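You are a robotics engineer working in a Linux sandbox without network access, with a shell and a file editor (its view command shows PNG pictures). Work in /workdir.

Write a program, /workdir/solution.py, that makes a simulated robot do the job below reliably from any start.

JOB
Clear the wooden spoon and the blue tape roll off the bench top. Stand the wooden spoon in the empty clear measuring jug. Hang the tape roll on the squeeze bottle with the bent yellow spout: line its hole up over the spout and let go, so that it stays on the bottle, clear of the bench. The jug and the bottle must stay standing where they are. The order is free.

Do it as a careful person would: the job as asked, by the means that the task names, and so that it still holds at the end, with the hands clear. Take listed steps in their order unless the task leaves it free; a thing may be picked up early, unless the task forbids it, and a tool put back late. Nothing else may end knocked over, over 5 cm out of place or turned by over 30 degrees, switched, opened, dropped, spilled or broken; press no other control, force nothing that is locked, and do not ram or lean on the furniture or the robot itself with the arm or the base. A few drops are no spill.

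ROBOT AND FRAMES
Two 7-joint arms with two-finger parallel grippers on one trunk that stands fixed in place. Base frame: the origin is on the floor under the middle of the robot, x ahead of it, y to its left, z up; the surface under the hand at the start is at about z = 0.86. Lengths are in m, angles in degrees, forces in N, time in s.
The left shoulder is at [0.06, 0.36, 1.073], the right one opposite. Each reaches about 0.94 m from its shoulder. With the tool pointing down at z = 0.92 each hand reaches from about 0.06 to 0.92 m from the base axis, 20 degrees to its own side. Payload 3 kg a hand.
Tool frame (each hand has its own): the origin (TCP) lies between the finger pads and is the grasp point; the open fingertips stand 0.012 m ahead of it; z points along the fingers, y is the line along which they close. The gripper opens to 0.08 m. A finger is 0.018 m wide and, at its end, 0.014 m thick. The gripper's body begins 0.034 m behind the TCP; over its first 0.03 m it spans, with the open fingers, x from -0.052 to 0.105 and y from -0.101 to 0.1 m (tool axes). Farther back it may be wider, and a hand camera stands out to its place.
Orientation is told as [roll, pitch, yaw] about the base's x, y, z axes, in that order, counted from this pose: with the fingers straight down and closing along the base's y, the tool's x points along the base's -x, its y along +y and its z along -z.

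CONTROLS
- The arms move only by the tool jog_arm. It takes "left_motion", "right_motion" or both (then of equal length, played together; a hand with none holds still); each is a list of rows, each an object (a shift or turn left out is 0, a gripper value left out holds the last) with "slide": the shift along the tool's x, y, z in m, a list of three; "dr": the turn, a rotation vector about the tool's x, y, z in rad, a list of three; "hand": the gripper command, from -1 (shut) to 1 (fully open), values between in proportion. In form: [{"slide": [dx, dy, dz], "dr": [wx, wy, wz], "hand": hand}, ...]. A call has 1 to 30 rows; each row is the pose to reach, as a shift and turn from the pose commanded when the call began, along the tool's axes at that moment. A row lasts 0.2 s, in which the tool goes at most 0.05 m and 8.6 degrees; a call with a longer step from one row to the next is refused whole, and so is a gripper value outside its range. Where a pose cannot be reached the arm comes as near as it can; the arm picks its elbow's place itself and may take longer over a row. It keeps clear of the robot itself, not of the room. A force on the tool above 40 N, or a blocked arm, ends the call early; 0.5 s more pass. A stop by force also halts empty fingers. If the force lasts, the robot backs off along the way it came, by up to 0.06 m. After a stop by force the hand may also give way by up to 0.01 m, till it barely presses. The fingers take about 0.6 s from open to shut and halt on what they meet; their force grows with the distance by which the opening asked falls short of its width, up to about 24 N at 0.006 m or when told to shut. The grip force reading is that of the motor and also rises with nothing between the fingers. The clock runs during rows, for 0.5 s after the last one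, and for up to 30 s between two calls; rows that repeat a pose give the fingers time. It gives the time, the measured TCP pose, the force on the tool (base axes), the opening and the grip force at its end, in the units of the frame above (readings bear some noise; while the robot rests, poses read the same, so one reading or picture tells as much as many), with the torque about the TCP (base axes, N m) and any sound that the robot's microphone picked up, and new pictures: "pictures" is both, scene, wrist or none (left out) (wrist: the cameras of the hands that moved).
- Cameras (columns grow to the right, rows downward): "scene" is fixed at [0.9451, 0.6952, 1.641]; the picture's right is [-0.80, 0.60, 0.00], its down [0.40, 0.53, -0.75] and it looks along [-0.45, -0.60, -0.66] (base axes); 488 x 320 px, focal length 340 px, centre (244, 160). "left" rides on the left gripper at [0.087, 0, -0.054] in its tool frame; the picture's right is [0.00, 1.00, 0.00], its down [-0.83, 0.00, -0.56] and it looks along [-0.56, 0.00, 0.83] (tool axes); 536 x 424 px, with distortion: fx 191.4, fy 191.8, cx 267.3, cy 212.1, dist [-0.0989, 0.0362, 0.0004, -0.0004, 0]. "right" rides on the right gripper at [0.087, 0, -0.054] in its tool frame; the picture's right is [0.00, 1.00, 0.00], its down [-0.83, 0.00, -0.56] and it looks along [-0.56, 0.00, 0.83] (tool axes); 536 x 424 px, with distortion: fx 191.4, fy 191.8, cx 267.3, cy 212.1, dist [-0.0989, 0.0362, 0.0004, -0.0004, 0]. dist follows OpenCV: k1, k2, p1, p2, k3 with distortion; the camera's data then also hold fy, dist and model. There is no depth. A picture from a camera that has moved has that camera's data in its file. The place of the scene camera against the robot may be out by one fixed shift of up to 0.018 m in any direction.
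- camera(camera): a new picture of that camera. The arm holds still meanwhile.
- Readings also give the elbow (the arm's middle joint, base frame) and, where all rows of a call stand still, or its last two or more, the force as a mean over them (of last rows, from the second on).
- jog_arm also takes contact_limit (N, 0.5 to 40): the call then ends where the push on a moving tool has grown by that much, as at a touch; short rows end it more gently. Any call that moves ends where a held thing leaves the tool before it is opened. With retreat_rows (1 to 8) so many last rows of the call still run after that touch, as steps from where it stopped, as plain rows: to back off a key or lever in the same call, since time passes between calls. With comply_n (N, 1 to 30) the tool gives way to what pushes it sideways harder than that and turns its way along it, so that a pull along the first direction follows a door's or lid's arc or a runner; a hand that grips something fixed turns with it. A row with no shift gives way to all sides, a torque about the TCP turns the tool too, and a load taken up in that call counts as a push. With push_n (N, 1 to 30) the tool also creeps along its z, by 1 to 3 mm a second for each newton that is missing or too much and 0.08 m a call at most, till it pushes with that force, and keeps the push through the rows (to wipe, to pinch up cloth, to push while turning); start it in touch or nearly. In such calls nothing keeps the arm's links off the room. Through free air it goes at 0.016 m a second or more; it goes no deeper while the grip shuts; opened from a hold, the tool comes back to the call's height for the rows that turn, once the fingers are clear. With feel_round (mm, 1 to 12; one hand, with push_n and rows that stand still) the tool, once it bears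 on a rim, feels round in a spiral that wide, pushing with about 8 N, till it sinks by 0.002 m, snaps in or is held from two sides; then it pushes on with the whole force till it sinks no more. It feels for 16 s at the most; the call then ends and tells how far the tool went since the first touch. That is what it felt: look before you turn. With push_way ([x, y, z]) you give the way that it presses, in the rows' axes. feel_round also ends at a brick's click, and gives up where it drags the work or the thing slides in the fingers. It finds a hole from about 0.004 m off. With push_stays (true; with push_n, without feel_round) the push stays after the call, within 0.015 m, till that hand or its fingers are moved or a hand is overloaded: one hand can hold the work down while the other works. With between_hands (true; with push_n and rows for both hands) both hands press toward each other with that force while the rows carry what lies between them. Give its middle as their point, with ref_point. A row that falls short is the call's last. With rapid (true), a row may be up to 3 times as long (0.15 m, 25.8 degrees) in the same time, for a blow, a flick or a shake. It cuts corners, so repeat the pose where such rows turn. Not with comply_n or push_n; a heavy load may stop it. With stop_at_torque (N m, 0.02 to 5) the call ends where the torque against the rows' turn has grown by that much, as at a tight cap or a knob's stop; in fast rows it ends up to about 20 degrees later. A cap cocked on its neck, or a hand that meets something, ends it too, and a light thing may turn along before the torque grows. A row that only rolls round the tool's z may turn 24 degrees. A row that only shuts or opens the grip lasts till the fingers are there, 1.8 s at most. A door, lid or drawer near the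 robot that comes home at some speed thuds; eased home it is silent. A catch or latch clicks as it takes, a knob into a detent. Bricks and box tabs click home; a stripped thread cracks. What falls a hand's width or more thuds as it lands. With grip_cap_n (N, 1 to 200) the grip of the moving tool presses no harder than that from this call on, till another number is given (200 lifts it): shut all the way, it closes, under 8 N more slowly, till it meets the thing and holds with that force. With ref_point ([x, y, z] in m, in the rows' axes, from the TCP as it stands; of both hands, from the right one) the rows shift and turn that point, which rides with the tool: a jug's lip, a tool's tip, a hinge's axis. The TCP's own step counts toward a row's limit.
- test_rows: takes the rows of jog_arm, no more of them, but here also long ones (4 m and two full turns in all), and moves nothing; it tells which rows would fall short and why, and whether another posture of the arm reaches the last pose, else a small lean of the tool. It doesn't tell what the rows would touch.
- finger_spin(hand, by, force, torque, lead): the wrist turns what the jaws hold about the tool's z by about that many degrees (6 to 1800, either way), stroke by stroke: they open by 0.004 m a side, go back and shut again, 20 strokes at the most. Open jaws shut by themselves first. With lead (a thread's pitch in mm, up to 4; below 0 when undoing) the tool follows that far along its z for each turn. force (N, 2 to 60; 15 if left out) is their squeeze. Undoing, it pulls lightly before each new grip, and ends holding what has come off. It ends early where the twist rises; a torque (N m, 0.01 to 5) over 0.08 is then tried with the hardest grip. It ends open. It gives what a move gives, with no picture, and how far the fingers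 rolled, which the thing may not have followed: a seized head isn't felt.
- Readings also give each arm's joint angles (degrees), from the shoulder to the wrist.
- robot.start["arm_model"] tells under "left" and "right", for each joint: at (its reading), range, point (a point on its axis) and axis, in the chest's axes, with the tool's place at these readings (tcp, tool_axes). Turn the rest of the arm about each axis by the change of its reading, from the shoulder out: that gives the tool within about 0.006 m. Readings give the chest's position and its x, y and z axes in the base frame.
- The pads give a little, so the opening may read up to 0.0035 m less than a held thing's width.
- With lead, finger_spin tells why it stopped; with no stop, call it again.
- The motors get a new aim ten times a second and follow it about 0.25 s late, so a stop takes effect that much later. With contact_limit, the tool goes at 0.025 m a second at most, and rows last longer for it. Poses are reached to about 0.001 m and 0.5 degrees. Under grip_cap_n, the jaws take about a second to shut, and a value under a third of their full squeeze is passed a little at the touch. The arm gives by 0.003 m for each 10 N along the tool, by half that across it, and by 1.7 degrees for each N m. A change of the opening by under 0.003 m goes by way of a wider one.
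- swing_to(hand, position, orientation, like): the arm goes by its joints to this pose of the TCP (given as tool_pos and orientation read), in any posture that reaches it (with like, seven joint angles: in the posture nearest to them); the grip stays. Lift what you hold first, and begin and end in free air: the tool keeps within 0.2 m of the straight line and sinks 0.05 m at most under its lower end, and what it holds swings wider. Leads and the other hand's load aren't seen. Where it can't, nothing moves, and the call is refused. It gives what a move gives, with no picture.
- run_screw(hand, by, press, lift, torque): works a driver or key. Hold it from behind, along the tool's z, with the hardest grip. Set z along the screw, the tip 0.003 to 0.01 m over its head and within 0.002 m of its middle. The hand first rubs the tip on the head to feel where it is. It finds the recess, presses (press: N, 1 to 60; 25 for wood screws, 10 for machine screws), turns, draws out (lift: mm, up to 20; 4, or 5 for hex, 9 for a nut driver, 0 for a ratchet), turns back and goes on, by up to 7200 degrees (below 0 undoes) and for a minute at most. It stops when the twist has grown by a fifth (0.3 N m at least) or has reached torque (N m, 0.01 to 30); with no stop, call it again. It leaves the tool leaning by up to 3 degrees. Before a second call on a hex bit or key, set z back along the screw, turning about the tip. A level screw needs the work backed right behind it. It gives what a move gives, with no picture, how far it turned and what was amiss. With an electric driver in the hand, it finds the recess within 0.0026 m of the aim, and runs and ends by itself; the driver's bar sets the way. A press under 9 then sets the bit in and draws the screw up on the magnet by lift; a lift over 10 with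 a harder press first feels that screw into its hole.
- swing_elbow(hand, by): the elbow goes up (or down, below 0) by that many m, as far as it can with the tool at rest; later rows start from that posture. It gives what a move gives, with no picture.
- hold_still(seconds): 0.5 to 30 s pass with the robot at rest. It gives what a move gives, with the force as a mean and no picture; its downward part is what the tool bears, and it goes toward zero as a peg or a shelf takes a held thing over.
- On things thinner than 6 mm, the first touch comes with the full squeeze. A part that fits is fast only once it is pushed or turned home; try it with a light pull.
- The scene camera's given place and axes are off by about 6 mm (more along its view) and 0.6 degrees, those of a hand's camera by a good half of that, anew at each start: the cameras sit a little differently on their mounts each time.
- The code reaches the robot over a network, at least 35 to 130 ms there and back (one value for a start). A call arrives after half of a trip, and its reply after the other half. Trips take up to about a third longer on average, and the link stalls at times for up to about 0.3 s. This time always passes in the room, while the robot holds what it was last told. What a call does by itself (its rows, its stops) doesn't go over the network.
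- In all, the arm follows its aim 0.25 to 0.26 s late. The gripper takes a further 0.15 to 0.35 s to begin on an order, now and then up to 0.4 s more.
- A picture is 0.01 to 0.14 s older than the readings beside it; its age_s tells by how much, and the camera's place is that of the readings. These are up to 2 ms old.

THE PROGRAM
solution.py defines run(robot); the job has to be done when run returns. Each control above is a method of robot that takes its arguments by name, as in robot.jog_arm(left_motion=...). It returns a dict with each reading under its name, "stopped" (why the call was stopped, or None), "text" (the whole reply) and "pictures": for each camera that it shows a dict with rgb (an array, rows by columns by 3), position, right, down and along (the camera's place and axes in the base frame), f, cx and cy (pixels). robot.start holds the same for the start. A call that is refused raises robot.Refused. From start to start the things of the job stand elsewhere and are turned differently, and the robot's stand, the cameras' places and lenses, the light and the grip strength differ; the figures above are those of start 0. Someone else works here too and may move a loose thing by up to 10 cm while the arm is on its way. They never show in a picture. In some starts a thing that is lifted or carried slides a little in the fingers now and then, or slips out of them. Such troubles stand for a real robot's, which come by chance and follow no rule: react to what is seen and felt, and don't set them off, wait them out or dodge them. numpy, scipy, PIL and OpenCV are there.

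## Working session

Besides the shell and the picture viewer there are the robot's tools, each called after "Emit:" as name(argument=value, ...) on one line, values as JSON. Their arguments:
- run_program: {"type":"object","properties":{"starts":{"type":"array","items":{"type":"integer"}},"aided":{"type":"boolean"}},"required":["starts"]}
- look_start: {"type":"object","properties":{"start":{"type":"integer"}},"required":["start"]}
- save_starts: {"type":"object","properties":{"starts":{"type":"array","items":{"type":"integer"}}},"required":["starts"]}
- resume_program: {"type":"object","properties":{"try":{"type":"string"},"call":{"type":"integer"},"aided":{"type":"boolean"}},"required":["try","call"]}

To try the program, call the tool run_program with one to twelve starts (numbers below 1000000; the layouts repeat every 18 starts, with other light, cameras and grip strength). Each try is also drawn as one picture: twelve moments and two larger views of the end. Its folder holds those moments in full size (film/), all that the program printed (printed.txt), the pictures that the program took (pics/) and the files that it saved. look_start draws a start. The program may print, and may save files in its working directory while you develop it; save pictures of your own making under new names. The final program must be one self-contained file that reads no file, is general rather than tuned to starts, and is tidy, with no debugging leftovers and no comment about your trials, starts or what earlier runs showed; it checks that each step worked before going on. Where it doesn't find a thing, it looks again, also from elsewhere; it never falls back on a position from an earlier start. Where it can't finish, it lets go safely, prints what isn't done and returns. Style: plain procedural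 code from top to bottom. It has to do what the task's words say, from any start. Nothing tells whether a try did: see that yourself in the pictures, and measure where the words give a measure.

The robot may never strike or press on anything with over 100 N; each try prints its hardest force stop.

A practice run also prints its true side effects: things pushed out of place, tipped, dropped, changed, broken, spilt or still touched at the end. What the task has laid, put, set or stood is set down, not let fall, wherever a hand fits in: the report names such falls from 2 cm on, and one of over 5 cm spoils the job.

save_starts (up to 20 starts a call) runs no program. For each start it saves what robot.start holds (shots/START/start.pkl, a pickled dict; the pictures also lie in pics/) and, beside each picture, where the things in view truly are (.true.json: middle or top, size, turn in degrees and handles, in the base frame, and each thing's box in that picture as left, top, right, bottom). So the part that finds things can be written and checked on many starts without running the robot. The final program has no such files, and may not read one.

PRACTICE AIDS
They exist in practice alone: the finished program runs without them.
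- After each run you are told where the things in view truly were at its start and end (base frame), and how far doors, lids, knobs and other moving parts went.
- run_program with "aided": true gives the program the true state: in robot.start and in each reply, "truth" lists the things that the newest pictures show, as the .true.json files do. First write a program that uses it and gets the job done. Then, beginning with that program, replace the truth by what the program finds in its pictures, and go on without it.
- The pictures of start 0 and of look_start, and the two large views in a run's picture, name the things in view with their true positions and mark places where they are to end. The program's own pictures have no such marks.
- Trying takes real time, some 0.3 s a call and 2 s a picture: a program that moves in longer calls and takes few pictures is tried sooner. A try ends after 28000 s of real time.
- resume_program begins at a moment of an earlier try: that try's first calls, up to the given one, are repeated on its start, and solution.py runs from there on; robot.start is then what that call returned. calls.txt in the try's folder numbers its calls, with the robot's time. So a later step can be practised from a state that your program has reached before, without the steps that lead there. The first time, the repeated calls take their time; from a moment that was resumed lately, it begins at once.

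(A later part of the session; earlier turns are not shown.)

```bash
cd /workdir && ls && wc -l src/* dev/hook.py && cat src/a_head.py
```

```text
dev
final_v1.py
pics
runs
shots
solution.py
src
src_bak_a
src_bak_b
src_bak_c
start0
  150 src/a_head.py
  344 src/b_vision.py
  254 src/c_arm.py
  133 src/d_move.py
  351 src/e_job.py
   63 dev/hook.py
 1295 total
"""Stand the wooden spoon in the measuring jug and hang the tape roll on the squeeze bottle.

The wrist cameras survey the bench, and models of the four things are fitted to the pictures.
For each thing a hand and a grip are chosen that suit both the picking and the placing. Every
step is checked; after a setback the hand backs out and the job goes on from what is then seen.

Lengths are in metres and angles in degrees. A pose is a pair (position, rotation matrix).
"""
import itertools

import cv2
import numpy as np
from scipy import ndimage, optimize
from scipy.spatial.distance import cdist
from scipy.spatial.transform import Rotation, Slerp

BENCH = 0.86
UP = np.array([0.0, 0.0, 1.0])
TOOL_DOWN = np.diag([-1.0, 1.0, -1.0])
CAMERA = np.array([0.087, 0.0, -0.054])
HANDS = {'left': 1, 'right': -1}
WORK_AREA = (0.30, 1.05, -0.75, 0.75)
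PARKED = np.array([0.35, 0.62, 1.27])
# Places for each hand's camera, as (x, distances to its own side); the second set is a reserve.
LOOKOUTS, LOOKOUT_HEIGHT = [(0.58, (0.1, 0.44)), (0.5, (0.27, 0.6))], 1.28
CLUTTER_CELL, CLUTTER_HEIGHT = 0.006, 0.2
# Points beside or behind a camera are drawn this many pixels from the middle of its picture.
FAR_OFF = 4000

ELBOW_UP = np.array([0.0, 25.0, 0.0, 95.0, 0.0, 60.0, 0.0])
JOINT_MARGIN, STRAIGHTEST_ELBOW, MOST_FOLDED_WRIST = 6, 36, 140
# Balls that cover the forearm: distance back from the wrist, distance to the side, radius.
FOREARM = np.array([[0.0, 0.0, 0.06], [0.0, 0.075, 0.06], [0.06, 0.09, 0.036], [0.12, 0.085, 0.036],
                    [0.18, 0.05, 0.05], [0.22, 0.0, 0.06], [0.3, 0.0, 0.06]])

# Spoon: x runs from its middle to the tip of the bowl.
SPOON_HALF = 0.1495
# Jug: the origin is under the middle of its rim, x points to the pouring lip.
RIM_RADIUS, RIM_HEIGHT = 0.0545, 0.109
# Tape roll: the origin is its middle, z is its axis.
TAPE_OUTER, TAPE_CORE, TAPE_HALF, TAPE_WALL = 0.0595, 0.0408, 0.0095, 0.0478
# Bottle: the origin is under its axis, x points along the spout; rows are (x, z, radius).
SPOUT = np.array([[0.0, 0.166, 0.003], [0.0, 0.193, 0.003], [0.004, 0.203, 0.003],
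                  [0.014, 0.2075, 0.003], [0.029, 0.206, 0.003], [0.040, 0.200, 0.003],
                  [0.050, 0.189, 0.0026], [0.065, 0.171, 0.0013]])

# Ways for the roll onto the bottle: first its front edge dips under the tip of the spout, then
# its back comes down over the cap. Each has a cost and rows of (tilt, mm along, mm above the bench).
# Steep ways leave more room round the spout, flat ones ask less of the arm's reach.
THREADINGS = [
    (0, [(20, 50, 265), (50, 66, 230), (58, 64, 202), (62, 48, 192), (62, 30, 192),
         (48, 20, 188), (36, 20, 182), (28, 22, 176), (24, 25, 172)]),
    (1.5, [(20, 50, 265), (38, 60, 230), (42, 60, 206), (50, 52, 196), (50, 40, 192),
           (50, 28, 188), (44, 20, 186), (32, 22, 178), (24, 25, 172)]),
    (5, [(20, 50, 265), (34, 56, 224), (38, 54, 206), (40, 42, 194), (40, 30, 186),
         (36, 22, 182), (32, 22, 178), (28, 22, 176), (24, 25, 172)])]

# Each thing's way home is gone in stages, with a look before each: (first pose, end, how far short
# of its aim a touch may stop it). The roll's last stage only corrects for a last slide in the fingers.
STAGES = {'spoon': [(0, 2, 0.005), (2, 3, 0.005), (3, 4, 0.02)],
          'tape': [(0, 2, 0.005), (2, 4, 0.005), (4, 7, 0.005), (7, 9, 0.005), (8, 9, 0.005)]}
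HOMES = {'spoon': 'jug', 'tape': 'bottle'}
ATTEMPTS = 12
# The cost of laying a thing down to take it anew, and the crowding above which the arm feels its way.
REGRIP_COST, TIGHT = 14, 1.5

# Least scores at which a thing counts as seen, and as seen so well that no search is needed.
SURE = {'spoon': 0.25, 'tape': 0.35, 'bottle': 0.22, 'jug': 0.13}
CLEAR = {'spoon': 0.45, 'tape': 0.6, 'bottle': 0.35, 'jug': 0.25}
# Least share of a thing that must show past the hand for its place to be checked.
LEAST_SHOWN = {'spoon': 0.2, 'tape': 0.2, 'bottle': 0.65, 'jug': 0.55}
# Openings of the gripper.
OPEN_TO_PICK = {'spoon': 0.04, 'tape': 0.05}
OPEN_TO_LEAVE = {'spoon': 0.04, 'tape': 0.032}
LEAST_WIDTH = {'spoon': 0.006, 'tape': 0.012}


# ---------------------------------------------------------------- geometry

def turn(axis, degrees):
    return Rotation.from_euler(axis, degrees, degrees=True).as_matrix()


def turn_by(vector):
    return Rotation.from_rotvec(vector).as_matrix()


def rotation_vector(matrix):
    return Rotation.from_matrix(matrix).as_rotvec()


def heading(vector):
    return np.degrees(np.arctan2(vector[1], vector[0]))


def placed(pose, points):
    return pose[0] + np.asarray(points) @ pose[1].T


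def compose(outer, inner):
    return placed(outer, inner[0]), outer[1] @ inner[1]


def inverse(pose):
    return -pose[0] @ pose[1], pose[1].T


def standing(x, y, yaw, z=BENCH):
    return np.array([x, y, z]), turn('z', yaw)


def shifted(pose, shift):
    return pose[0] + shift, pose[1]


def apart(first, second):
    """Distance and angle between two poses."""
    return (np.linalg.norm(first[0] - second[0]),
            np.degrees(np.linalg.norm(rotation_vector(first[1].T @ second[1]))))


def stacked(poses):
    return np.array([pose[0] for pose in poses]), np.array([pose[1] for pose in poses])


def around(pose, reach):
    return pose[0][0] - reach, pose[0][0] + reach, pose[0][1] - reach, pose[0][1] + reach


def circle(radius, z, count=32, x=0.0):
    angle = np.linspace(0, 2 * np.pi, count, endpoint=False)
    return np.stack([x + radius * np.cos(angle), radius * np.sin(angle), np.full(count, z)], 1)


def ball(centre, radius):
    ways = np.array([w for w in itertools.product((-1, 0, 1), repeat=3) if any(w)], float)
    return np.asarray(centre) + radius * ways / np.linalg.norm(ways, axis=1, keepdims=True)


def spoon_in_jug(toward, lean, tip):
    """The spoon in the jug's frame, bowl down, its handle leaning toward a heading."""
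    spin = turn('z', toward + 180) @ turn('y', 90 - lean)
    return turn('z', toward) @ tip - SPOON_HALF * spin[:, 0], spin


def tape_on_bottle(tilt, x, z, spin=0):
    """The roll in the bottle's frame, front edge down by tilt; x and z are in mm."""
    return np.array([x, 0, z]) / 1000, turn('y', tilt) @ turn('z', spin)
```

```bash
cd /workdir && cat src/b_vision.py
```

```text
# ---------------------------------------------------------------- pictures

def project(view, points):
    """Pixel coordinates of points; those outside the lens's field land off the picture."""
    local = (points - view['position']) @ view['axes']
    depth = np.maximum(local[..., 2], 1e-3)
    x, y = local[..., 0] / depth, local[..., 1] / depth
    k1, k2, p1, p2, k3 = view['dist']
    r2 = np.minimum(x * x + y * y, 6.0)
    gain = 1 + r2 * (k1 + r2 * (k2 + r2 * k3))
    u = x * gain + 2 * p1 * x * y + p2 * (r2 + 2 * x * x)
    v = y * gain + 2 * p2 * x * y + p1 * (r2 + 2 * y * y)
    offset = np.stack([u, v], -1) * view['focal']
    return view['centre'] + offset / np.maximum(np.linalg.norm(offset, axis=-1, keepdims=True) / FAR_OFF, 1)


def sample(image, pixels):
    return ndimage.map_coordinates(image, [pixels[..., 1], pixels[..., 0]], order=1)


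def ramp(values, low, high):
    return np.clip((values - low) / (high - low), 0, 1).astype(np.float32)


def moved_view(view, pose):
    return {**view, 'position': placed(pose, view['position']), 'axes': pose[1] @ view['axes']}


def gripper_shapes(width):
    """Corner points, in the tool frame, of convex pieces that cover the fingers and the body."""
    pieces = [[(0, 0.013), (0.015, 0.013), (0.015, -0.006), (0, -0.006)],
              [(0.007, -0.004), (0.016, -0.004), (0.029, -0.021), (0.029, -0.04), (0.013, -0.04)]]
    fingers = [[[x, side * (width / 2 + y), z] for y, z in piece for x in (-0.0105, 0.0105)]
               for piece in pieces for side in (-1, 1)]
    body = [[[0.021, y + dy, z] for dy in (0, 0.02) for z in (-0.034, -0.07)] for y in np.arange(-0.1, 0.09, 0.02)]
    return fingers + body


def held_shapes(name, pose):
    """Convex pieces that cover a held thing, with a little to spare."""
    if name == 'spoon':
        return [placed(pose, ball([0, 0, 0], 0.002)[:, None] + part[1]).reshape(-1, 3) for part in spoon_parts()]
    section = np.array([circle(r, z, 24) for r in (0.036, 0.0615) for z in (-0.011, 0.011)])
    return [placed(pose, section[:, [k - 1, k]]).reshape(-1, 3) for k in range(24)]


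def blank(view, shapes):
    for shape in shapes:
        hull = cv2.convexHull(project(view, np.array(shape)).astype(np.float32))
        cv2.fillConvexPoly(view['valid'], np.round(hull).astype(np.int32), 0.0)


def make_view(picture):
    """Camera model and colour maps of a picture; colours count from the bench's own."""
    view = {'position': np.array(picture['position'], float),
            'axes': np.stack([picture[k] for k in ('right', 'down', 'along')], 1),
            'focal': np.array([picture['f'], picture.get('fy', picture['f'])]),
            'centre': np.array([picture['cx'], picture['cy']]) - 0.5,
            'dist': picture.get('dist', np.zeros(5))}
    log = np.log(cv2.GaussianBlur(picture['rgb'].astype(np.float32), (0, 0), 0.6) + 6)
    red, blue, light = log[..., 0] - log[..., 1], log[..., 2] - log[..., 1], log[..., 1]
    wood = (red > 0.02) & (red < 0.3) & (blue < -0.2) & (blue > -0.65)
    if wood.sum() < 500:
        wood[:] = True
    wood &= light >= np.median(light[wood])
    red, blue, light = (c - np.median(c[wood]) for c in (red, blue, light))
    cool = blue - red
    disc = cv2.getStructuringElement(cv2.MORPH_ELLIPSE, (7, 7))
    line = np.maximum(cv2.morphologyEx(light, cv2.MORPH_BLACKHAT, disc),
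                      cv2.morphologyEx(light, cv2.MORPH_TOPHAT, disc))
    view['tape'] = ramp(cool, 0.55, 1.0) * ramp(light - blue, -1.0, -1.25)
    view['grey'] = ramp(cool, 0.08, 0.32) * ramp(cool, 0.9, 0.7) * ramp(light, -1.2, -0.9)
    view['yellow'] = ramp(-blue, 0.06, 0.3) * ramp(red, 0.15, 0.08)
    view['spoon'] = ramp(red, 0.02, 0.095) * ramp(red, 0.4, 0.3) * ramp(blue, -0.3, -0.18)
    view['dark'] = ramp(light, -0.35, -1.1)
    view['black'] = ramp(cv2.erode(light, np.ones((3, 3))), -1.0, -1.4)
    view['line'] = ramp(line, 0.03, 0.3)
    view['bare'] = ramp(cool, 0.28, 0.2) * ramp(red, 0.3, 0.2) * ramp(light, -0.8, -0.6)
    view['plain'] = cv2.erode(view['bare'] * (1 - view['yellow']), np.ones((3, 3)))
    view['plain'] *= ramp(cv2.blur(view['line'], (5, 5)), 0.3, 0.1)
    view['valid'] = np.ones(light.shape, np.float32)
    return view


def plan_view(views, name, z, area, cell):
    """One colour map of several views, laid onto the level plane at height z."""
    xs, ys = np.arange(area[0], area[1], cell), np.arange(area[2], area[3], cell)
    points = np.stack(np.meshgrid(xs, ys, [z], indexing='ij'), -1)[:, :, 0]
    total, weight = 0.0, 0.0
    for view in views:
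        pixels = project(view, points)
        seen = sample(view['valid'], pixels) / np.sum((points - view['position']) ** 2, -1)
        total, weight = total + seen * sample(view[name], pixels), weight + seen
    return (total / np.maximum(weight, 1e-6)).astype(np.float32)


def stencil(inside, outside, cell):
    """A filter that gives the mean over the inside points less the mean over the outside ones."""
    half = int(np.abs(np.vstack([inside, outside])[:, :2]).max() / cell) + 2
    kernel = np.zeros((2 * half + 1, 2 * half + 1), np.float32)
    for points, sign in ((inside, 1), (outside, -1)):
        index = np.round(points[:, :2] / cell).astype(int) + half
        np.add.at(kernel, tuple(index.T), sign / len(points))
    return kernel


def matched(plan, inside, outside, cell):
    return cv2.filter2D(plan, -1, stencil(inside, outside, cell), borderType=cv2.BORDER_CONSTANT)


def peaks(scores, area, cell, count):
    """Places (x, y, score, index) of the highest separate peaks of a score map."""
    index = np.argwhere(scores == ndimage.maximum_filter(scores, int(0.04 / cell)))
    index = index[np.argsort(-scores[tuple(index.T)])[:count]]
    return [(area[0] + i * cell, area[2] + j * cell, scores[i, j], (i, j)) for i, j in index]


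def outline_score(views, parts, pose, reach, least=0.4):
    """Mean colour contrast across the outlines of a thing's convex parts.

    A part is (colour map, points, sign, number of samples); reach is in pixels. Hidden
    stretches are left out of the mean, as long as the least share of the outline shows.
    """
    total, seen, count = 0.0, 0.0, 0
    for view in views:
        for name, points, sign, samples in parts:
            hull = cv2.convexHull(project(view, placed(pose, points)).astype(np.float32))[:, 0]
            hull = np.vstack([hull, hull[:1]])
            run = np.append(0, np.cumsum(np.linalg.norm(np.diff(hull, axis=0), axis=1)))
            count += samples
            if len(hull) < 4 or np.abs(hull).max() > FAR_OFF / 2:
                continue
            start = run[np.argmin(hull[:, 0] + 0.37 * hull[:, 1])]
            at = (start + np.linspace(0, run[-1], samples, endpoint=False)[:, None] + [-1, 0, 1]) % run[-1]
            edge = np.stack([np.interp(at, run, hull[:, k]) for k in (0, 1)], -1)
            normal = (edge[:, 2] - edge[:, 0])[:, ::-1] * [1, -1]
            normal /= np.linalg.norm(normal, axis=1, keepdims=True) + 1e-9
            pixels = edge[:, 1] + reach * np.array([-1, -0.4, 0.4, 1])[:, None, None] * normal
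            weight = sample(view['valid'], pixels).min(0)
            total += sign * weight @ ([0.5, 0.5, -0.5, -0.5] @ sample(view[name], pixels))
            seen += weight.sum()
    return total / max(seen, least * count)


def climb(score, start, steps, reaches):
    """Maximise score(values, reach), from a wide reach to a narrow one."""
    values, steps = np.array(start, float), np.array(steps, float)
    for reach in reaches:
        simplex = np.vstack([np.zeros(len(values)), np.eye(len(values)) * reach / reaches[0]])
        best = optimize.minimize(lambda d: -score(values + d * steps, reach), simplex[0], method='Nelder-Mead',
                                 options={'initial_simplex': simplex, 'xatol': 0.02, 'fatol': 1e-3,
                                          'maxfev': 70 * len(values)})
        values = values + best.x * steps
    return values, -best.fun


# ---------------------------------------------------------------- finding the things

def spoon_parts():
    bowl = np.vstack([circle(1.0, 0.0) * [0.044, 0.0238, 0] + [0.1055, 0, 0.005],
                      circle(1.0, 0.0) * [0.034, 0.012, 0] + [0.102, 0, -0.004]])
    handle = np.vstack([ball([-0.1435, 0, 0], 0.0061), ball([0.066, 0, 0], 0.0049)])
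    return [('spoon', handle, 1, 90), ('spoon', bowl, 1, 50)]


def tape_parts(face=1):
    outer = np.vstack([circle(TAPE_OUTER, z, 48) for z in (-TAPE_HALF, TAPE_HALF)])
    return [('tape', outer, 1, 80), ('tape', circle(TAPE_CORE, face * TAPE_HALF, 48), -1, 60)]


def bottle_parts():
    profile = [(0.034, 0.0), (0.037, 0.005), (0.037, 0.103), (0.0345, 0.116), (0.029, 0.129), (0.021, 0.142)]
    parts = [('grey', np.vstack([circle(r, z) for r, z in profile]), 1, 60),
             ('yellow', np.vstack([circle(0.0212, z) for z in (0.143, 0.164)]), 1, 60)]
    balls = [ball([x, 0, z], r) for x, z, r in SPOUT]
    for piece in ((0, 1), (3, 4), (5, 6, 7)):
        parts.append(('yellow', np.vstack([balls[k] for k in piece]), 1, 14 * len(piece)))
    return parts


def refit(views, name, guess):
    """Pose and score of a thing that rests on the bench close to the guess."""
    if name == 'jug':
        return fit_jug(views, *guess[0][:2], heading(guess[1][:, 0]))
    parts = {'spoon': spoon_parts, 'tape': tape_parts, 'bottle': bottle_parts}[name]()
    freedoms = [[0.005, 0, 0, 0, 0, 0], [0, 0.005, 0, 0, 0, 0], [0, 0, 0, 0, 0, 4]]
    return fit_free(views, parts, guess, np.array(freedoms[:2] if name == 'tape' else freedoms))


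def find_spoon(views, area):
    cell, z = 0.003, BENCH + 0.006
    plan = plan_view(views, 'spoon', z, area, cell)
    axis = np.outer(np.linspace(-0.14, 0.055, 40), [1, 0, 0])
    oval = circle(1.0, 0.0, 20)
    inside = np.vstack([axis, oval * [0.033, 0.016, 0] + [0.106, 0, 0]])
    outside = np.vstack([axis + [0, 0.016, 0], axis - [0, 0.016, 0], oval * [0.055, 0.034, 0] + [0.106, 0, 0]])
    yaws = np.arange(0, 360, 4)
    scores = np.array([matched(plan, inside @ turn('z', a).T, outside @ turn('z', a).T, cell) for a in yaws])
    fits = [refit(views, 'spoon', standing(x, y, yaws[scores[:, i, j].argmax()], z))
            for x, y, _, (i, j) in peaks(scores.max(0), area, cell, 2)]
    return max(fits, key=lambda fit: fit[1])


def find_tape(views, area):
    cell = 0.003
    plan = plan_view(views, 'tape', BENCH + 2 * TAPE_HALF, area, cell)
    scores = matched(plan, circle(0.05, 0), np.vstack([circle(0.028, 0), circle(0.08, 0)]), cell)
    x, y, _, _ = peaks(scores, area, cell, 1)[0]
    return refit(views, 'tape', standing(x, y, 0, BENCH + TAPE_HALF))


def spout_heading(views, x, y):
    """The heading at which the arch of the spout stands out most in yellow."""
    line = np.array([[np.interp(t, range(len(SPOUT)), SPOUT[:, k]) for k in (0, 1)] for t in np.linspace(2.5, 7, 20)])
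    yaws = np.arange(0, 360, 2)
    points = np.stack([x + np.outer(np.cos(np.radians(yaws)), line[:, 0]),
                       y + np.outer(np.sin(np.radians(yaws)), line[:, 0]),
                       BENCH + np.tile(line[:, 1], (len(yaws), 1))], -1)
    total = 0.0
    for view in views:
        thin = cv2.morphologyEx(view['yellow'], cv2.MORPH_TOPHAT, np.ones((13, 13), np.uint8))
        total = total + sample(cv2.GaussianBlur(thin * view['valid'], (0, 0), 1.5), project(view, points)).mean(1)
    return yaws[np.argmax(total)]


def find_bottle(views, area):
    cell = 0.004
    body = sum(plan_view(views, 'grey', BENCH + z, area, cell) for z in (0.01, 0.04, 0.07)) / 3
    cap = plan_view(views, 'yellow', BENCH + 0.154, area, cell)
    scores = matched(cap, circle(0.012, 0), circle(0.042, 0), cell) * (0.3 + cv2.blur(body, (9, 9)))
    fits = [fit_free(views, bottle_parts()[:2], standing(x, y, 0), 0.005 * np.eye(6)[:2])
            for x, y, _, _ in peaks(scores, area, cell, 3)]
    x, y, _ = max(fits, key=lambda fit: fit[1])[0][0]
    return refit(views, 'bottle', standing(x, y, spout_heading(views, x, y)))


def rim_score(views, x, y, reach):
    """How clearly the jug's rim shows as a thin line around (x, y)."""
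    total, seen = 0.0, 0.0
    radii = RIM_RADIUS + 0.001 * np.array([-reach / 2, 0, reach / 2, -9, 9])
    points = radii[:, None, None] * circle(1.0, 0, 72) + [x, y, BENCH + RIM_HEIGHT]
    for view in views:
        pixels = project(view, points)
        weight = sample(view['valid'], pixels).min(0)
        line = sample(view['line'], pixels)
        total, seen = total + weight @ (line[:3].mean(0) - line[3:].mean(0)), seen + weight.sum()
    return total / max(seen, 36 * len(views))


def fit_jug(views, x, y, yaw):
    (x, y), score = climb(lambda v, reach: rim_score(views, *v, reach), [x, y], [0.003, 0.003], [5, 2])
    return standing(x, y, yaw), score


def find_jug(views, area):
    """The best rim that has a dark handle beside it and bare bench under it."""
    cell = 0.002
    plan = cv2.GaussianBlur(plan_view(views, 'line', BENCH + RIM_HEIGHT, area, cell), (0, 0), 0.8)
    scores = matched(plan, circle(RIM_RADIUS, 0, 120),
                     np.vstack([circle(RIM_RADIUS + d, 0, 120) for d in (-0.01, 0.01)]), cell)
    yaws = np.arange(0, 360, 5)
    handle = np.array([[[-0.086, 0, z] for z in (0.04, 0.06, 0.08, 0.095)] @ turn('z', a).T for a in yaws])
    fits = []
    for x, y, _, _ in peaks(scores, area, cell, 5):
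        (foot, _), score = fit_jug(views, x, y, 0)
        dark = np.mean([sample(v['dark'], project(v, foot + handle)).mean(1) for v in views], 0)
        on_bench = np.mean([sample(v['bare'], project(v, foot + circle(0.05, 0))) for v in views])
        fits.append(((foot, turn('z', yaws[np.argmax(dark)])), score * (1 + dark.max()) / 2 * (0.3 + 0.7 * on_bench)))
    return max(fits, key=lambda fit: fit[1])


def find_standing_spoon(views, jug):
    """The spoon with its tip on the jug's floor and its handle leaning over the rim."""
    def pose(values):
        lean, x, y = np.clip(values[1:], (28, -0.04, -0.025), (44, -0.005, 0.025))
        return compose(jug, spoon_in_jug(values[0], lean, [x, y, 0.005]))

    def score(values, reach):
        return outline_score(views, spoon_parts()[:1], pose(values), reach)

    guesses = [[toward, 37, -0.028, y] for toward in range(0, 360, 3) for y in (-0.012, 0, 0.012)]
    values, best = climb(score, max(guesses, key=lambda v: score(v, 6)), [3, 3, 0.004, 0.004], [6, 2.5])
    return pose(values), best


def find_hanging_tape(views, bottle):
    """The roll round the bottle's neck, at one of the slants at which it can come to rest."""
    fits = []
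    for tilt, x, z in ((46, 17, 144), (25, 20, 165), (20, 0, 125), (0, 0, 112)):
        guess = compose(bottle, tape_on_bottle(tilt, x, z))
        pose, score = fit_free(views, tape_parts(), guess, np.eye(6)[:5] * [0.005, 0.005, 0.005, 8, 8, 0])
        height = (pose[0] - bottle[0]) @ pose[1][:, 2] / pose[1][2, 2]
        threaded = np.linalg.norm(bottle[0] + height * UP - pose[0]) < 0.045 and 0.06 < pose[0][2] - BENCH < 0.2
        fits.append((pose, score * threaded))
    return max(fits, key=lambda fit: fit[1])


def fit_free(views, parts, guess, freedoms, reaches=(8, 2.5)):
    """Refine a pose along the given freedoms, each a row (shift, turn) in the thing's own axes."""
    def pose(values):
        change = values @ freedoms
        return compose(guess, (change[:3], turn_by(np.radians(change[3:]))))

    values, score = climb(lambda v, reach: outline_score(views, parts, pose(v), reach),
                          np.zeros(len(freedoms)), np.ones(len(freedoms)), reaches)
    return pose(values), score


def silhouette(view, parts, pose):
    mask = np.zeros(view['valid'].shape, np.uint8)
    for _, points, sign, _ in parts:
        hull = cv2.convexHull(project(view, placed(pose, points)).astype(np.float32))
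        cv2.fillConvexPoly(mask, np.round(16 * hull).astype(np.int32), 255 * (sign > 0), cv2.LINE_AA, 4)
    return mask


def fit_held(view, name, last):
    """Pose of a held thing in the tool frame, from the area that its colour fills.

    Between flat pads it can slide and swivel, but hardly shift or turn in any other way.
    """
    parts = spoon_parts() if name == 'spoon' else tape_parts()
    evidence = (2 * view[name] - 1) * view['valid'] / (1 + np.vdot(silhouette(view, parts, last), view['valid']))

    def pose(values):
        along, deeper, swivel, aside, askew = values
        change = [along, aside, deeper], turn('z' if name == 'spoon' else 'x', askew)
        return compose((np.zeros(3), turn('y', swivel)), compose(last, change))

    def score(values, _):
        doubt = abs(values[0]) + ((values[1] / 0.02) ** 2 if name == 'spoon' else 0)
        return np.vdot(silhouette(view, parts, pose(values)), evidence) - doubt

    guesses = [(along, 0, swivel, 0, 0) for along in (-0.012, 0, 0.012) for swivel in range(-42, 43, 6)]
    values, best = climb(score, max(guesses, key=lambda v: score(v, 0)), [0.006, 0.002, 3, 0.001, 1], [2, 1])
    return pose(values), best


def camera_error(views):
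    """How far a hand's camera sits from its given place, from where it shows the open pads."""
    pads = [('dark', np.array([[x, side * y, z] for x in (-0.009, 0.009) for y in (0.0404, 0.0494)
                               for z in (-0.0046, 0.012)]), 1, 60) for side in (-1, 1)]
    pose, score = fit_free(views, pads, (np.zeros(3), np.eye(3)), 0.003 * np.eye(6)[:3], [12, 5, 2])
    return -pose[0] if score > 0.3 else np.zeros(3)
```

```bash
cd /workdir && cat src/c_arm.py src/d_move.py
```

```text
# ---------------------------------------------------------------- the arm's model

def arm_model(start, hand):
    """Joint points and axes of one arm in the base frame, at the joint angles 'at'."""
    model = start['arm_model'][hand]
    chest = np.array(start['chest position']), np.array(start['chest axes']).T
    axes = np.array(model['axis']) @ chest[1].T
    tool = Rotation.from_matrix(chest[1] @ np.array(model['tool_axes']).T).as_matrix()
    return {'hand': hand, 'at': np.array(model['at']), 'range': np.array(model['range']).T,
            'points': placed(chest, model['point']), 'axes': axes / np.linalg.norm(axes, axis=1, keepdims=True),
            'tool': (placed(chest, model['tcp']), tool)}


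def arm_frames(arm, joints):
    """Joint points, joint axes and tool poses for rows of joint angles."""
    angles = np.radians(joints - arm['at'])
    shift, spin = np.zeros((len(joints), 3)), np.tile(np.eye(3), (len(joints), 1, 1))
    points, axes = [], []
    for point, axis, angle in zip(arm['points'], arm['axes'], angles.T):
        points.append(shift + spin @ point)
        axes.append(spin @ axis)
        spin = spin @ turn_by(np.outer(angle, axis))
        shift = points[-1] - spin @ point
    return np.stack(points, 1), np.stack(axes, 1), (shift + spin @ arm['tool'][0], spin @ arm['tool'][1])


def solve_arm(arm, seeds, targets, rounds):
    """Joint angles near the seeds that bring the tool to the targets, and by how much they miss."""
    low, high = arm['range'] + [[JOINT_MARGIN], [-JOINT_MARGIN]]
    low[3] = STRAIGHTEST_ELBOW
    joints = np.array(seeds, float)
    for left in range(rounds, -1, -1):
        points, axes, tool = arm_frames(arm, joints)
        error = np.hstack([targets[0] - tool[0], 0.2 * rotation_vector(targets[1] @ tool[1].transpose(0, 2, 1))])
        miss = np.linalg.norm(error, axis=1)
        if not left or miss.max() < 1e-4:
            return joints, miss
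        effect = np.concatenate([np.cross(axes, tool[0][:, None] - points), 0.2 * axes], 2)
        wish = (effect @ error[..., None])[..., 0]
        effect[((joints <= low) & (wish < 0)) | ((joints >= high) & (wish > 0))] = 0
        damping = (1e-4 + 0.02 * miss)[:, None, None] * np.eye(6)
        step = (effect @ np.linalg.solve(effect.transpose(0, 2, 1) @ effect + damping, error[..., None]))[..., 0]
        step = np.degrees(step) / np.maximum(1, np.abs(step).max(1, keepdims=True) / 0.4)
        joints = np.clip(joints + step, low, high)


def first_guesses(arm, places):
    """Three elbow-up postures facing each place, with the wrist rolled differently."""
    toward = places - arm['points'][0]
    joints = np.tile(ELBOW_UP, (3, len(places), 1))
    joints[..., 0] = heading(toward.T) * arm['axes'][0, 2]
    joints[..., 6] = arm['range'][:, 6].mean() + np.array([[-110], [0], [110]])
    return joints.reshape(-1, 7)


# ---------------------------------------------------------------- keeping clear

def balls(points, radius):
    points = np.reshape(points, (-1, 3))
    return np.column_stack([points, np.broadcast_to(radius, len(points))])


def box_balls(low, high, radius):
    sides = [np.linspace(a + radius, b - radius, 1 + int(np.ceil((b - a - 2 * radius) / (1.9 * radius) - 1e-6)))
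             for a, b in zip(low, high)]
    return balls(list(itertools.product(*sides)), radius)


def hand_balls():
    """The gripper's body, its camera and the wrist, as balls in the tool frame."""
    return np.vstack([box_balls((-0.022, -0.103, -0.075), (0.022, 0.103, -0.034), 0.0125),
                      box_balls((-0.028, -0.103, -0.125), (0.028, 0.103, -0.069), 0.028),
                      box_balls((-0.054, -0.021, -0.091), (-0.024, 0.021, -0.044), 0.015),
                      box_balls((0.03, -0.021, -0.091), (0.109, 0.021, -0.047), 0.015),
                      balls([[0, y, -0.13] for y in (-0.065, 0.065)], 0.028),
                      balls([[0, 0, z] for z in (-0.145, -0.2, -0.24)], 0.055)])


def thing_balls(name, pose):
    if name == 'spoon':
        bowl = [[x, y, 0.002] for x in (0.087, 0.107, 0.127) for y in (-0.013, 0.013)] + [[0.14, 0, 0.002]]
        shape = [balls(np.outer(np.linspace(-0.144, 0.066, 15), [1, 0, 0]), 0.006), balls(bowl, 0.009)]
    elif name == 'tape':
        shape = [balls(circle(0.049, 0, 20), 0.011)]
    elif name == 'jug':
        handle = [[-0.086, 0, z] for z in (0.035, 0.055, 0.075, 0.096)] + [[-0.068, 0, 0.096]]
        shape = [balls(circle(0.05, RIM_HEIGHT - 0.007, 24), 0.008), balls([0, 0, 0.055], 0.05),
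                 balls(handle, 0.011), balls([0.063, 0, 0.1], 0.011)]
    else:
        spout = np.array([np.interp(np.arange(0, 7.1, 0.5), range(len(SPOUT)), column) for column in SPOUT.T]).T
        shape = [balls([[0, 0, z] for z in (0.03, 0.055, 0.08, 0.106)], 0.037), balls([0, 0, 0.145], 0.0215),
                 balls(circle(0.0155, 0.159, 10), 0.007), balls(np.insert(spout[:, :2], 1, 0, axis=1), spout[:, 2])]
    shape = np.vstack(shape)
    return balls(placed(pose, shape[:, :3]), shape[:, 3])


def finger_balls(width):
    return np.array([[0, side * (width / 2 + y), z, radius]
                     for side in (-1, 1) for y, z, radius in ((0.007, 0.003, 0.009), (0.015, -0.021, 0.013))])


def load_balls(job, hand):
    """The fingers and what they hold, as balls in the tool frame."""
    fingers, held = finger_balls(opening(job, hand)), job['held']
    return np.vstack([fingers, thing_balls(held['name'], held['pose'])]) if held else fingers


def arm_balls(arm, joints, carried):
    """Centres (a row for each posture) and radii of the balls that cover forearm, hand and load."""
    points, axes, tool = arm_frames(arm, joints)
    forearm = np.sign((arm['points'][3] - arm['points'][4]) @ arm['axes'][4]) * axes[:, 4]
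    on_forearm = points[:, None, 4] + FOREARM[:, :1] * forearm[:, None] - FOREARM[:, 1:2] * axes[:, None, 5]
    on_tool = np.vstack([hand_balls(), carried])
    centres = tool[0][:, None] + on_tool[:, :3] @ tool[1].transpose(0, 2, 1)
    return np.concatenate([on_forearm, centres], 1), np.append(FOREARM[:, 2], on_tool[:, 3])


def signed_distance(solid):
    return CLUTTER_CELL * (ndimage.distance_transform_edt(~solid) - ndimage.distance_transform_edt(solid))


def map_clutter(views, things):
    """Two grids of distances over the bench, from whatever is on it besides the things of the job.

    The first is from the places that look black from every side, and so are solid. The second is
    from the whole space above any covered part of the bench, which may or may not be.
    """
    sides = [np.arange(*ends, CLUTTER_CELL) for ends in (WORK_AREA[:2], WORK_AREA[2:], (BENCH, BENCH + 0.3))]
    points = np.stack(np.meshgrid(*sides, indexing='ij'), -1)
    seen, solid, covered = 0, True, True
    for view in views:
        pixels = project(view, points)
        shown = sample(view['valid'], pixels) > 0.9
        seen = seen + shown
        solid = solid & ~(shown & (sample(view['black'], pixels) < 0.5))
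        covered = covered & ~(shown[..., :1] & (sample(view['plain'], pixels[:, :, :1]) > 0.5))
    for name, pose in things.items():
        for x, y, _, radius in np.vstack([balls(pose[0], 0.053), thing_balls(name, pose)]):
            seen *= np.linalg.norm(points[:, :, :1, :2] - [x, y], axis=-1) > radius + 0.015
    heights = sides[2] - BENCH
    covered = ndimage.binary_opening(covered & (seen[..., :1] > 0), np.ones((3, 3, 1)))
    covered = ndimage.binary_closing(covered, np.ones((5, 5, 1)))
    solid &= seen > 2
    solid &= ndimage.binary_propagation(solid & (heights < 0.03), mask=ndimage.binary_dilation(solid, iterations=2))
    solid[0, 0, 0] = True
    return signed_distance(solid), signed_distance(solid | (covered & (heights < CLUTTER_HEIGHT)))


def clutter_room(job, points):
    cells = np.moveaxis(points - [WORK_AREA[0], WORK_AREA[2], BENCH], -1, 0) / CLUTTER_CELL
    return np.array([ndimage.map_coordinates(grid, cells, order=1, mode='nearest') for grid in job['clutter']])


def crowding(job, hand, joints, carried, ignored):
    """For each posture, a cost for coming near anything, and the least gap to a known thing."""
    other = 'left' if hand == 'right' else 'right'
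    centres, radii = arm_balls(job['arms'][other], joint_angles(job, other)[None], np.zeros((0, 4)))
    solids = np.vstack([balls(centres[0], radii + 0.03)[radii > 0.025]]
                       + [thing_balls(name, pose) for name, pose in job['things'].items() if name not in ignored])
    centres, radii = arm_balls(job['arms'][hand], joints, carried)
    gap = np.array([(cdist(row, solids[:, :3]) - solids[:, 3]).min(1) for row in centres]) - radii
    black, doubtful = clutter_room(job, centres) - radii
    doubtful = np.maximum(doubtful, 0)
    above = centres[..., 2] - BENCH - radii
    # Wrist and forearm, the large balls, feel no touch and so count twice near doubtful places.
    rooms = [(gap, 0.04, 3), (above, 0.015, 3), (black, 0.025, 6), (doubtful, 0.025, 6),
             (doubtful[:, radii > 0.03], 0.035, 4)]
    cost = 0.0
    for room, margin, weight in rooms:
        lack = np.maximum(1 - room / margin, 0)
        cost = cost + weight * (lack.max(1) ** 2 + 5 * (lack ** 2).mean(1))
    return cost, gap.min(1)


def best_path(job, hand, paths, costs, carried, ignored):
    """Of equally long lists of tool poses: the cheapest one's cost, its number and its first posture."""
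    arm = job['arms'][hand]
    joints = first_guesses(arm, np.array([path[0][0] for path in paths]))
    numbers = np.tile(np.arange(len(paths)), 3)
    postures = np.zeros((len(numbers), 0, 7))
    for step in range(len(paths[0])):
        joints, miss = solve_arm(arm, joints, stacked([paths[n][step] for n in numbers]), 12 if step else 40)
        postures = np.concatenate([postures, joints[:, None]], 1)[miss < 0.001]
        joints, numbers = joints[miss < 0.001], numbers[miss < 0.001]
        if not len(numbers):
            return np.inf, None, None
    cost, gap = crowding(job, hand, postures.reshape(-1, 7), carried, ignored)
    cost = np.where(gap > 0, cost, np.inf).reshape(len(numbers), -1).max(1) + np.asarray(costs)[numbers]
    slack = np.minimum(postures - arm['range'][0], arm['range'][1] - postures)
    slack[..., 3] = np.minimum(slack[..., 3], postures[..., 3] - STRAIGHTEST_ELBOW + 10)
    slack[..., 5] = np.minimum(slack[..., 5], MOST_FOLDED_WRIST - postures[..., 5])
    cost += 3 * (np.maximum(1 - slack / 30, 0) ** 2).max(1).sum(1)
    cost += (np.abs(postures[..., [2, 4]]).max(1) ** 2).sum(1) / 100 ** 2
    cost += np.abs(postures[:, 0] - joint_angles(job, hand)).max(1) / 400
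    best = np.argmin(cost)
    return cost[best], numbers[best], postures[best, 0]


def within_reach(job, hand, path):
    """Whether the arm can go along the tool poses from its present posture."""
    joints = joint_angles(job, hand)[None]
    for pose in path:
        joints, miss = solve_arm(job['arms'][hand], joints, stacked([pose]), 20)
        if miss[0] > 0.002:
            return False
    return True


def carrying_cost(job, hand, joints):
    """For each posture, a cost for holding the load high, out over the bench's edge or over clutter."""
    held = job['held']
    if not held:
        return np.zeros(len(joints))
    places, spins = arm_frames(job['arms'][hand], joints)[2]
    x, y, z = (places + spins @ held['pose'][0]).T
    nearest = min(pose[0][0] for pose in (held['lay'], *job['things'].values()))
    room = clutter_room(job, np.column_stack([x, y, np.full(len(z), BENCH)]))[1]
    return z - BENCH + 10 * np.maximum(nearest + 0.02 - x, 0) + 10 * np.maximum(0.05 - room, 0)


def best_crossing(job, hand, goal):
    """Postures that lead from the present one to the goal, and how crowded each of them is."""
    arm = job['arms'][hand]
    ends = []
    for joints in (joint_angles(job, hand), goal):
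        place, spin = (part[0] for part in arm_frames(arm, joints[None])[2])
        inward = (arm['points'][0] - place) * [1, 1, 0]
        lifts = [(place + up * UP + back * inward, spin) for up in (0.07, 0.15, 0.25) for back in (0, 0.12)]
        raised = solve_arm(arm, np.tile(joints, (len(lifts), 1)), stacked(lifts), 15)[0]
        ends.append([np.linspace(joints, via, 5) for via in [joints, *raised]])
    routes = np.array([np.vstack([out, np.linspace(out[-1], into[-1], 16)[1:-1], into[::-1]])
                       for out in ends[0] for into in ends[1]])
    cost, gap = crowding(job, hand, routes.reshape(-1, 7), load_balls(job, hand), ())
    cost = (cost + 100 * (gap < 0.005)).reshape(len(routes), -1)
    toll = 0.05 + cost + carrying_cost(job, hand, routes.reshape(-1, 7)).reshape(len(routes), -1)
    steps = np.abs(np.diff(routes, axis=1)).max(2)
    best = np.argmin((steps * (toll[:, 1:] + toll[:, :-1])).sum(1))
    return routes[best], cost[best]


def viewing_posture(job, hand, posture, name):
    """A posture near the given one from which the camera sees a thing past the fingers' load."""
    arm, view = job['arms'][hand], job['held']['view']
    place, spin = (part[0] for part in arm_frames(arm, posture[None])[2])
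    shifts = np.vstack([circle(reach, 0.02, 12) for reach in (0.07, 0.11, 0.15)])
    joints = solve_arm(arm, np.tile(posture, (len(shifts), 1)), stacked([(place + s, spin) for s in shifts]), 20)[0]
    points = thing_balls(name, job['things'][name])[:, :3]
    room = np.minimum(ndimage.distance_transform_edt(np.pad(view['valid'][20:-20, 20:-20], 20)) / 30, 1)
    shown = [sample(room, project(view, placed(inverse(tool), points))).mean()
             for tool in zip(*arm_frames(arm, joints)[2])]
    cost = crowding(job, hand, joints, load_balls(job, hand), ())[0] + 3 * carrying_cost(job, hand, joints)
    return joints[np.argmax(shown - 0.1 * cost - 0.5 * np.linalg.norm(shifts, axis=1))]


# ---------------------------------------------------------------- moving and looking

class Setback(Exception):
    """A step did not work; the hand backs out and the job goes on from what is then seen."""


class Impasse(Exception):
    """As things stand there is no way to go on with a thing."""


def tool_pose(job, hand):
    return np.array(job['now'][hand + '_tool_pos']), turn('xyz', job['now'][hand + '_orientation']) @ TOOL_DOWN


def joint_angles(job, hand):
    return np.array(job['now'][hand + '_joint angles'])


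def opening(job, hand):
    return job['now'][hand + '_gripper_width']


def jog(job, hand, rows, **options):
    job['now'] = job['robot'].jog_arm(**{hand + '_motion': rows}, **options)


def set_opening(job, hand, width):
    jog(job, hand, [{'hand': width / 0.04 - 1}] * 2)


def as_rows(start, poses):
    steps = [compose(inverse(start), pose) for pose in poses]
    return [{'slide': place.tolist(), 'dr': rotation_vector(spin).tolist()} for place, spin in steps]


def follow(job, hand, poses, pace, slack=0.005, **options):
    """Move the tool through the poses, by at most pace metres a row, easing in and out."""
    poses = [tool_pose(job, hand), *poses]
    lengths = [max(far, angle / 170, 1e-6) / pace for far, angle in map(apart, poses, poses[1:])]
    marks = np.append(0, np.cumsum(lengths))
    places, spins = stacked(poses)
    spins = Slerp(marks, Rotation.from_matrix(spins))
    cuts = np.linspace(0, marks[-1], int(marks[-1] / 24) + 2)
    for begin, end in zip(cuts, cuts[1:]):
        count = int(end - begin) + 3
        speeds = np.minimum(np.minimum(np.arange(1, count + 1), np.arange(count, 0, -1)), 3)
        at = np.minimum(begin + (end - begin) * np.cumsum(speeds) / speeds.sum(), end)
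        way = zip(np.array([np.interp(at, marks, column) for column in places.T]).T, spins(at).as_matrix())
        rows = as_rows(tool_pose(job, hand), way)
        jog(job, hand, rows + rows[-1:], **options)
        check_hold(job)
        if job['now']['stopped']:
            break
    far, angle = apart(tool_pose(job, hand), poses[-1])
    if far > slack + 0.02 * apart(poses[0], poses[-1])[0] or angle > 3:
        raise Setback(f'the {hand} hand ended {far:.3f} m and {angle:.0f} degrees short of its aim')


def check_hold(job):
    held = job['held']
    if held and opening(job, held['hand']) < LEAST_WIDTH[held['name']]:
        job['held'], job['surveyed'] = None, False
        raise Setback(f"the {held['name']} is not in the fingers")


def travel(job, hand, goal):
    """Take the arm to a posture by the clearest way, and feel along where even that is tight."""
    route, cost = best_crossing(job, hand, goal)
    poses = list(zip(*arm_frames(job['arms'][hand], route)[2]))
    for tight, steps in itertools.groupby(range(1, len(route)), lambda step: cost[step] > TIGHT):
        if tight:
            follow(job, hand, [poses[step] for step in steps], 0.005, contact_limit=6)
        else:
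            follow(job, hand, [poses[step] for step in steps], 0.03 if job['held'] else 0.042)


def settle_elbow(job, hand, posture):
    """The arm places its elbow itself; put it where the plan has found room for it."""
    if np.abs(joint_angles(job, hand) - posture).max() > 12:
        job['now'] = job['robot'].swing_to(hand=hand, position=job['now'][hand + '_tool_pos'],
                                           orientation=job['now'][hand + '_orientation'], like=posture.tolist())
        check_hold(job)


def travel_near(job, hand, pose):
    """Take the tool to a pose in free air, or as near to it as the arm reaches."""
    arm = job['arms'][hand]
    if apart(tool_pose(job, hand), pose)[0] > 0.02:
        travel(job, hand, solve_arm(arm, first_guesses(arm, pose[0][None])[1:2], stacked([pose]), 40)[0][0])


def park(job, hand):
    travel_near(job, hand, (PARKED * [1, HANDS[hand], 1], TOOL_DOWN))


def wrist_view(job, hand, reply):
    """The wrist picture of a reply as a view, with its camera placed in the tool frame."""
    tool = tool_pose(job, hand)
    view = moved_view(make_view(reply['pictures'][hand]), inverse(tool))
    return {**view, 'hand': hand, 'tool': tool, 'opening': opening(job, hand)}


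def take_view(job, hand):
    return wrist_view(job, hand, job['robot'].camera(camera=hand))


def corrected(job, view):
    """The view from where its camera truly sits, without the gripper."""
    view = {**view, 'position': view['position'] + job['camera_error'][view['hand']], 'valid': view['valid'].copy()}
    blank(view, gripper_shapes(view['opening']))
    return view


def in_base_frame(view):
    return moved_view(view, view['tool'])


def look(job, hand):
    """A new wrist view in the base frame; a held thing is measured in the fingers and blanked."""
    view = corrected(job, take_view(job, hand))
    held = job['held']
    if held:
        pose, score = fit_held(view, held['name'], held['pose'])
        if score > SURE[held['name']]:
            held['pose'] = pose
        elif score < SURE[held['name']] / 2:
            job['surveyed'] = False
            raise Setback(f"the {held['name']} does not show in the fingers")
        blank(view, held_shapes(held['name'], held['pose']))
        held['view'] = view
    return in_base_frame(view)
```

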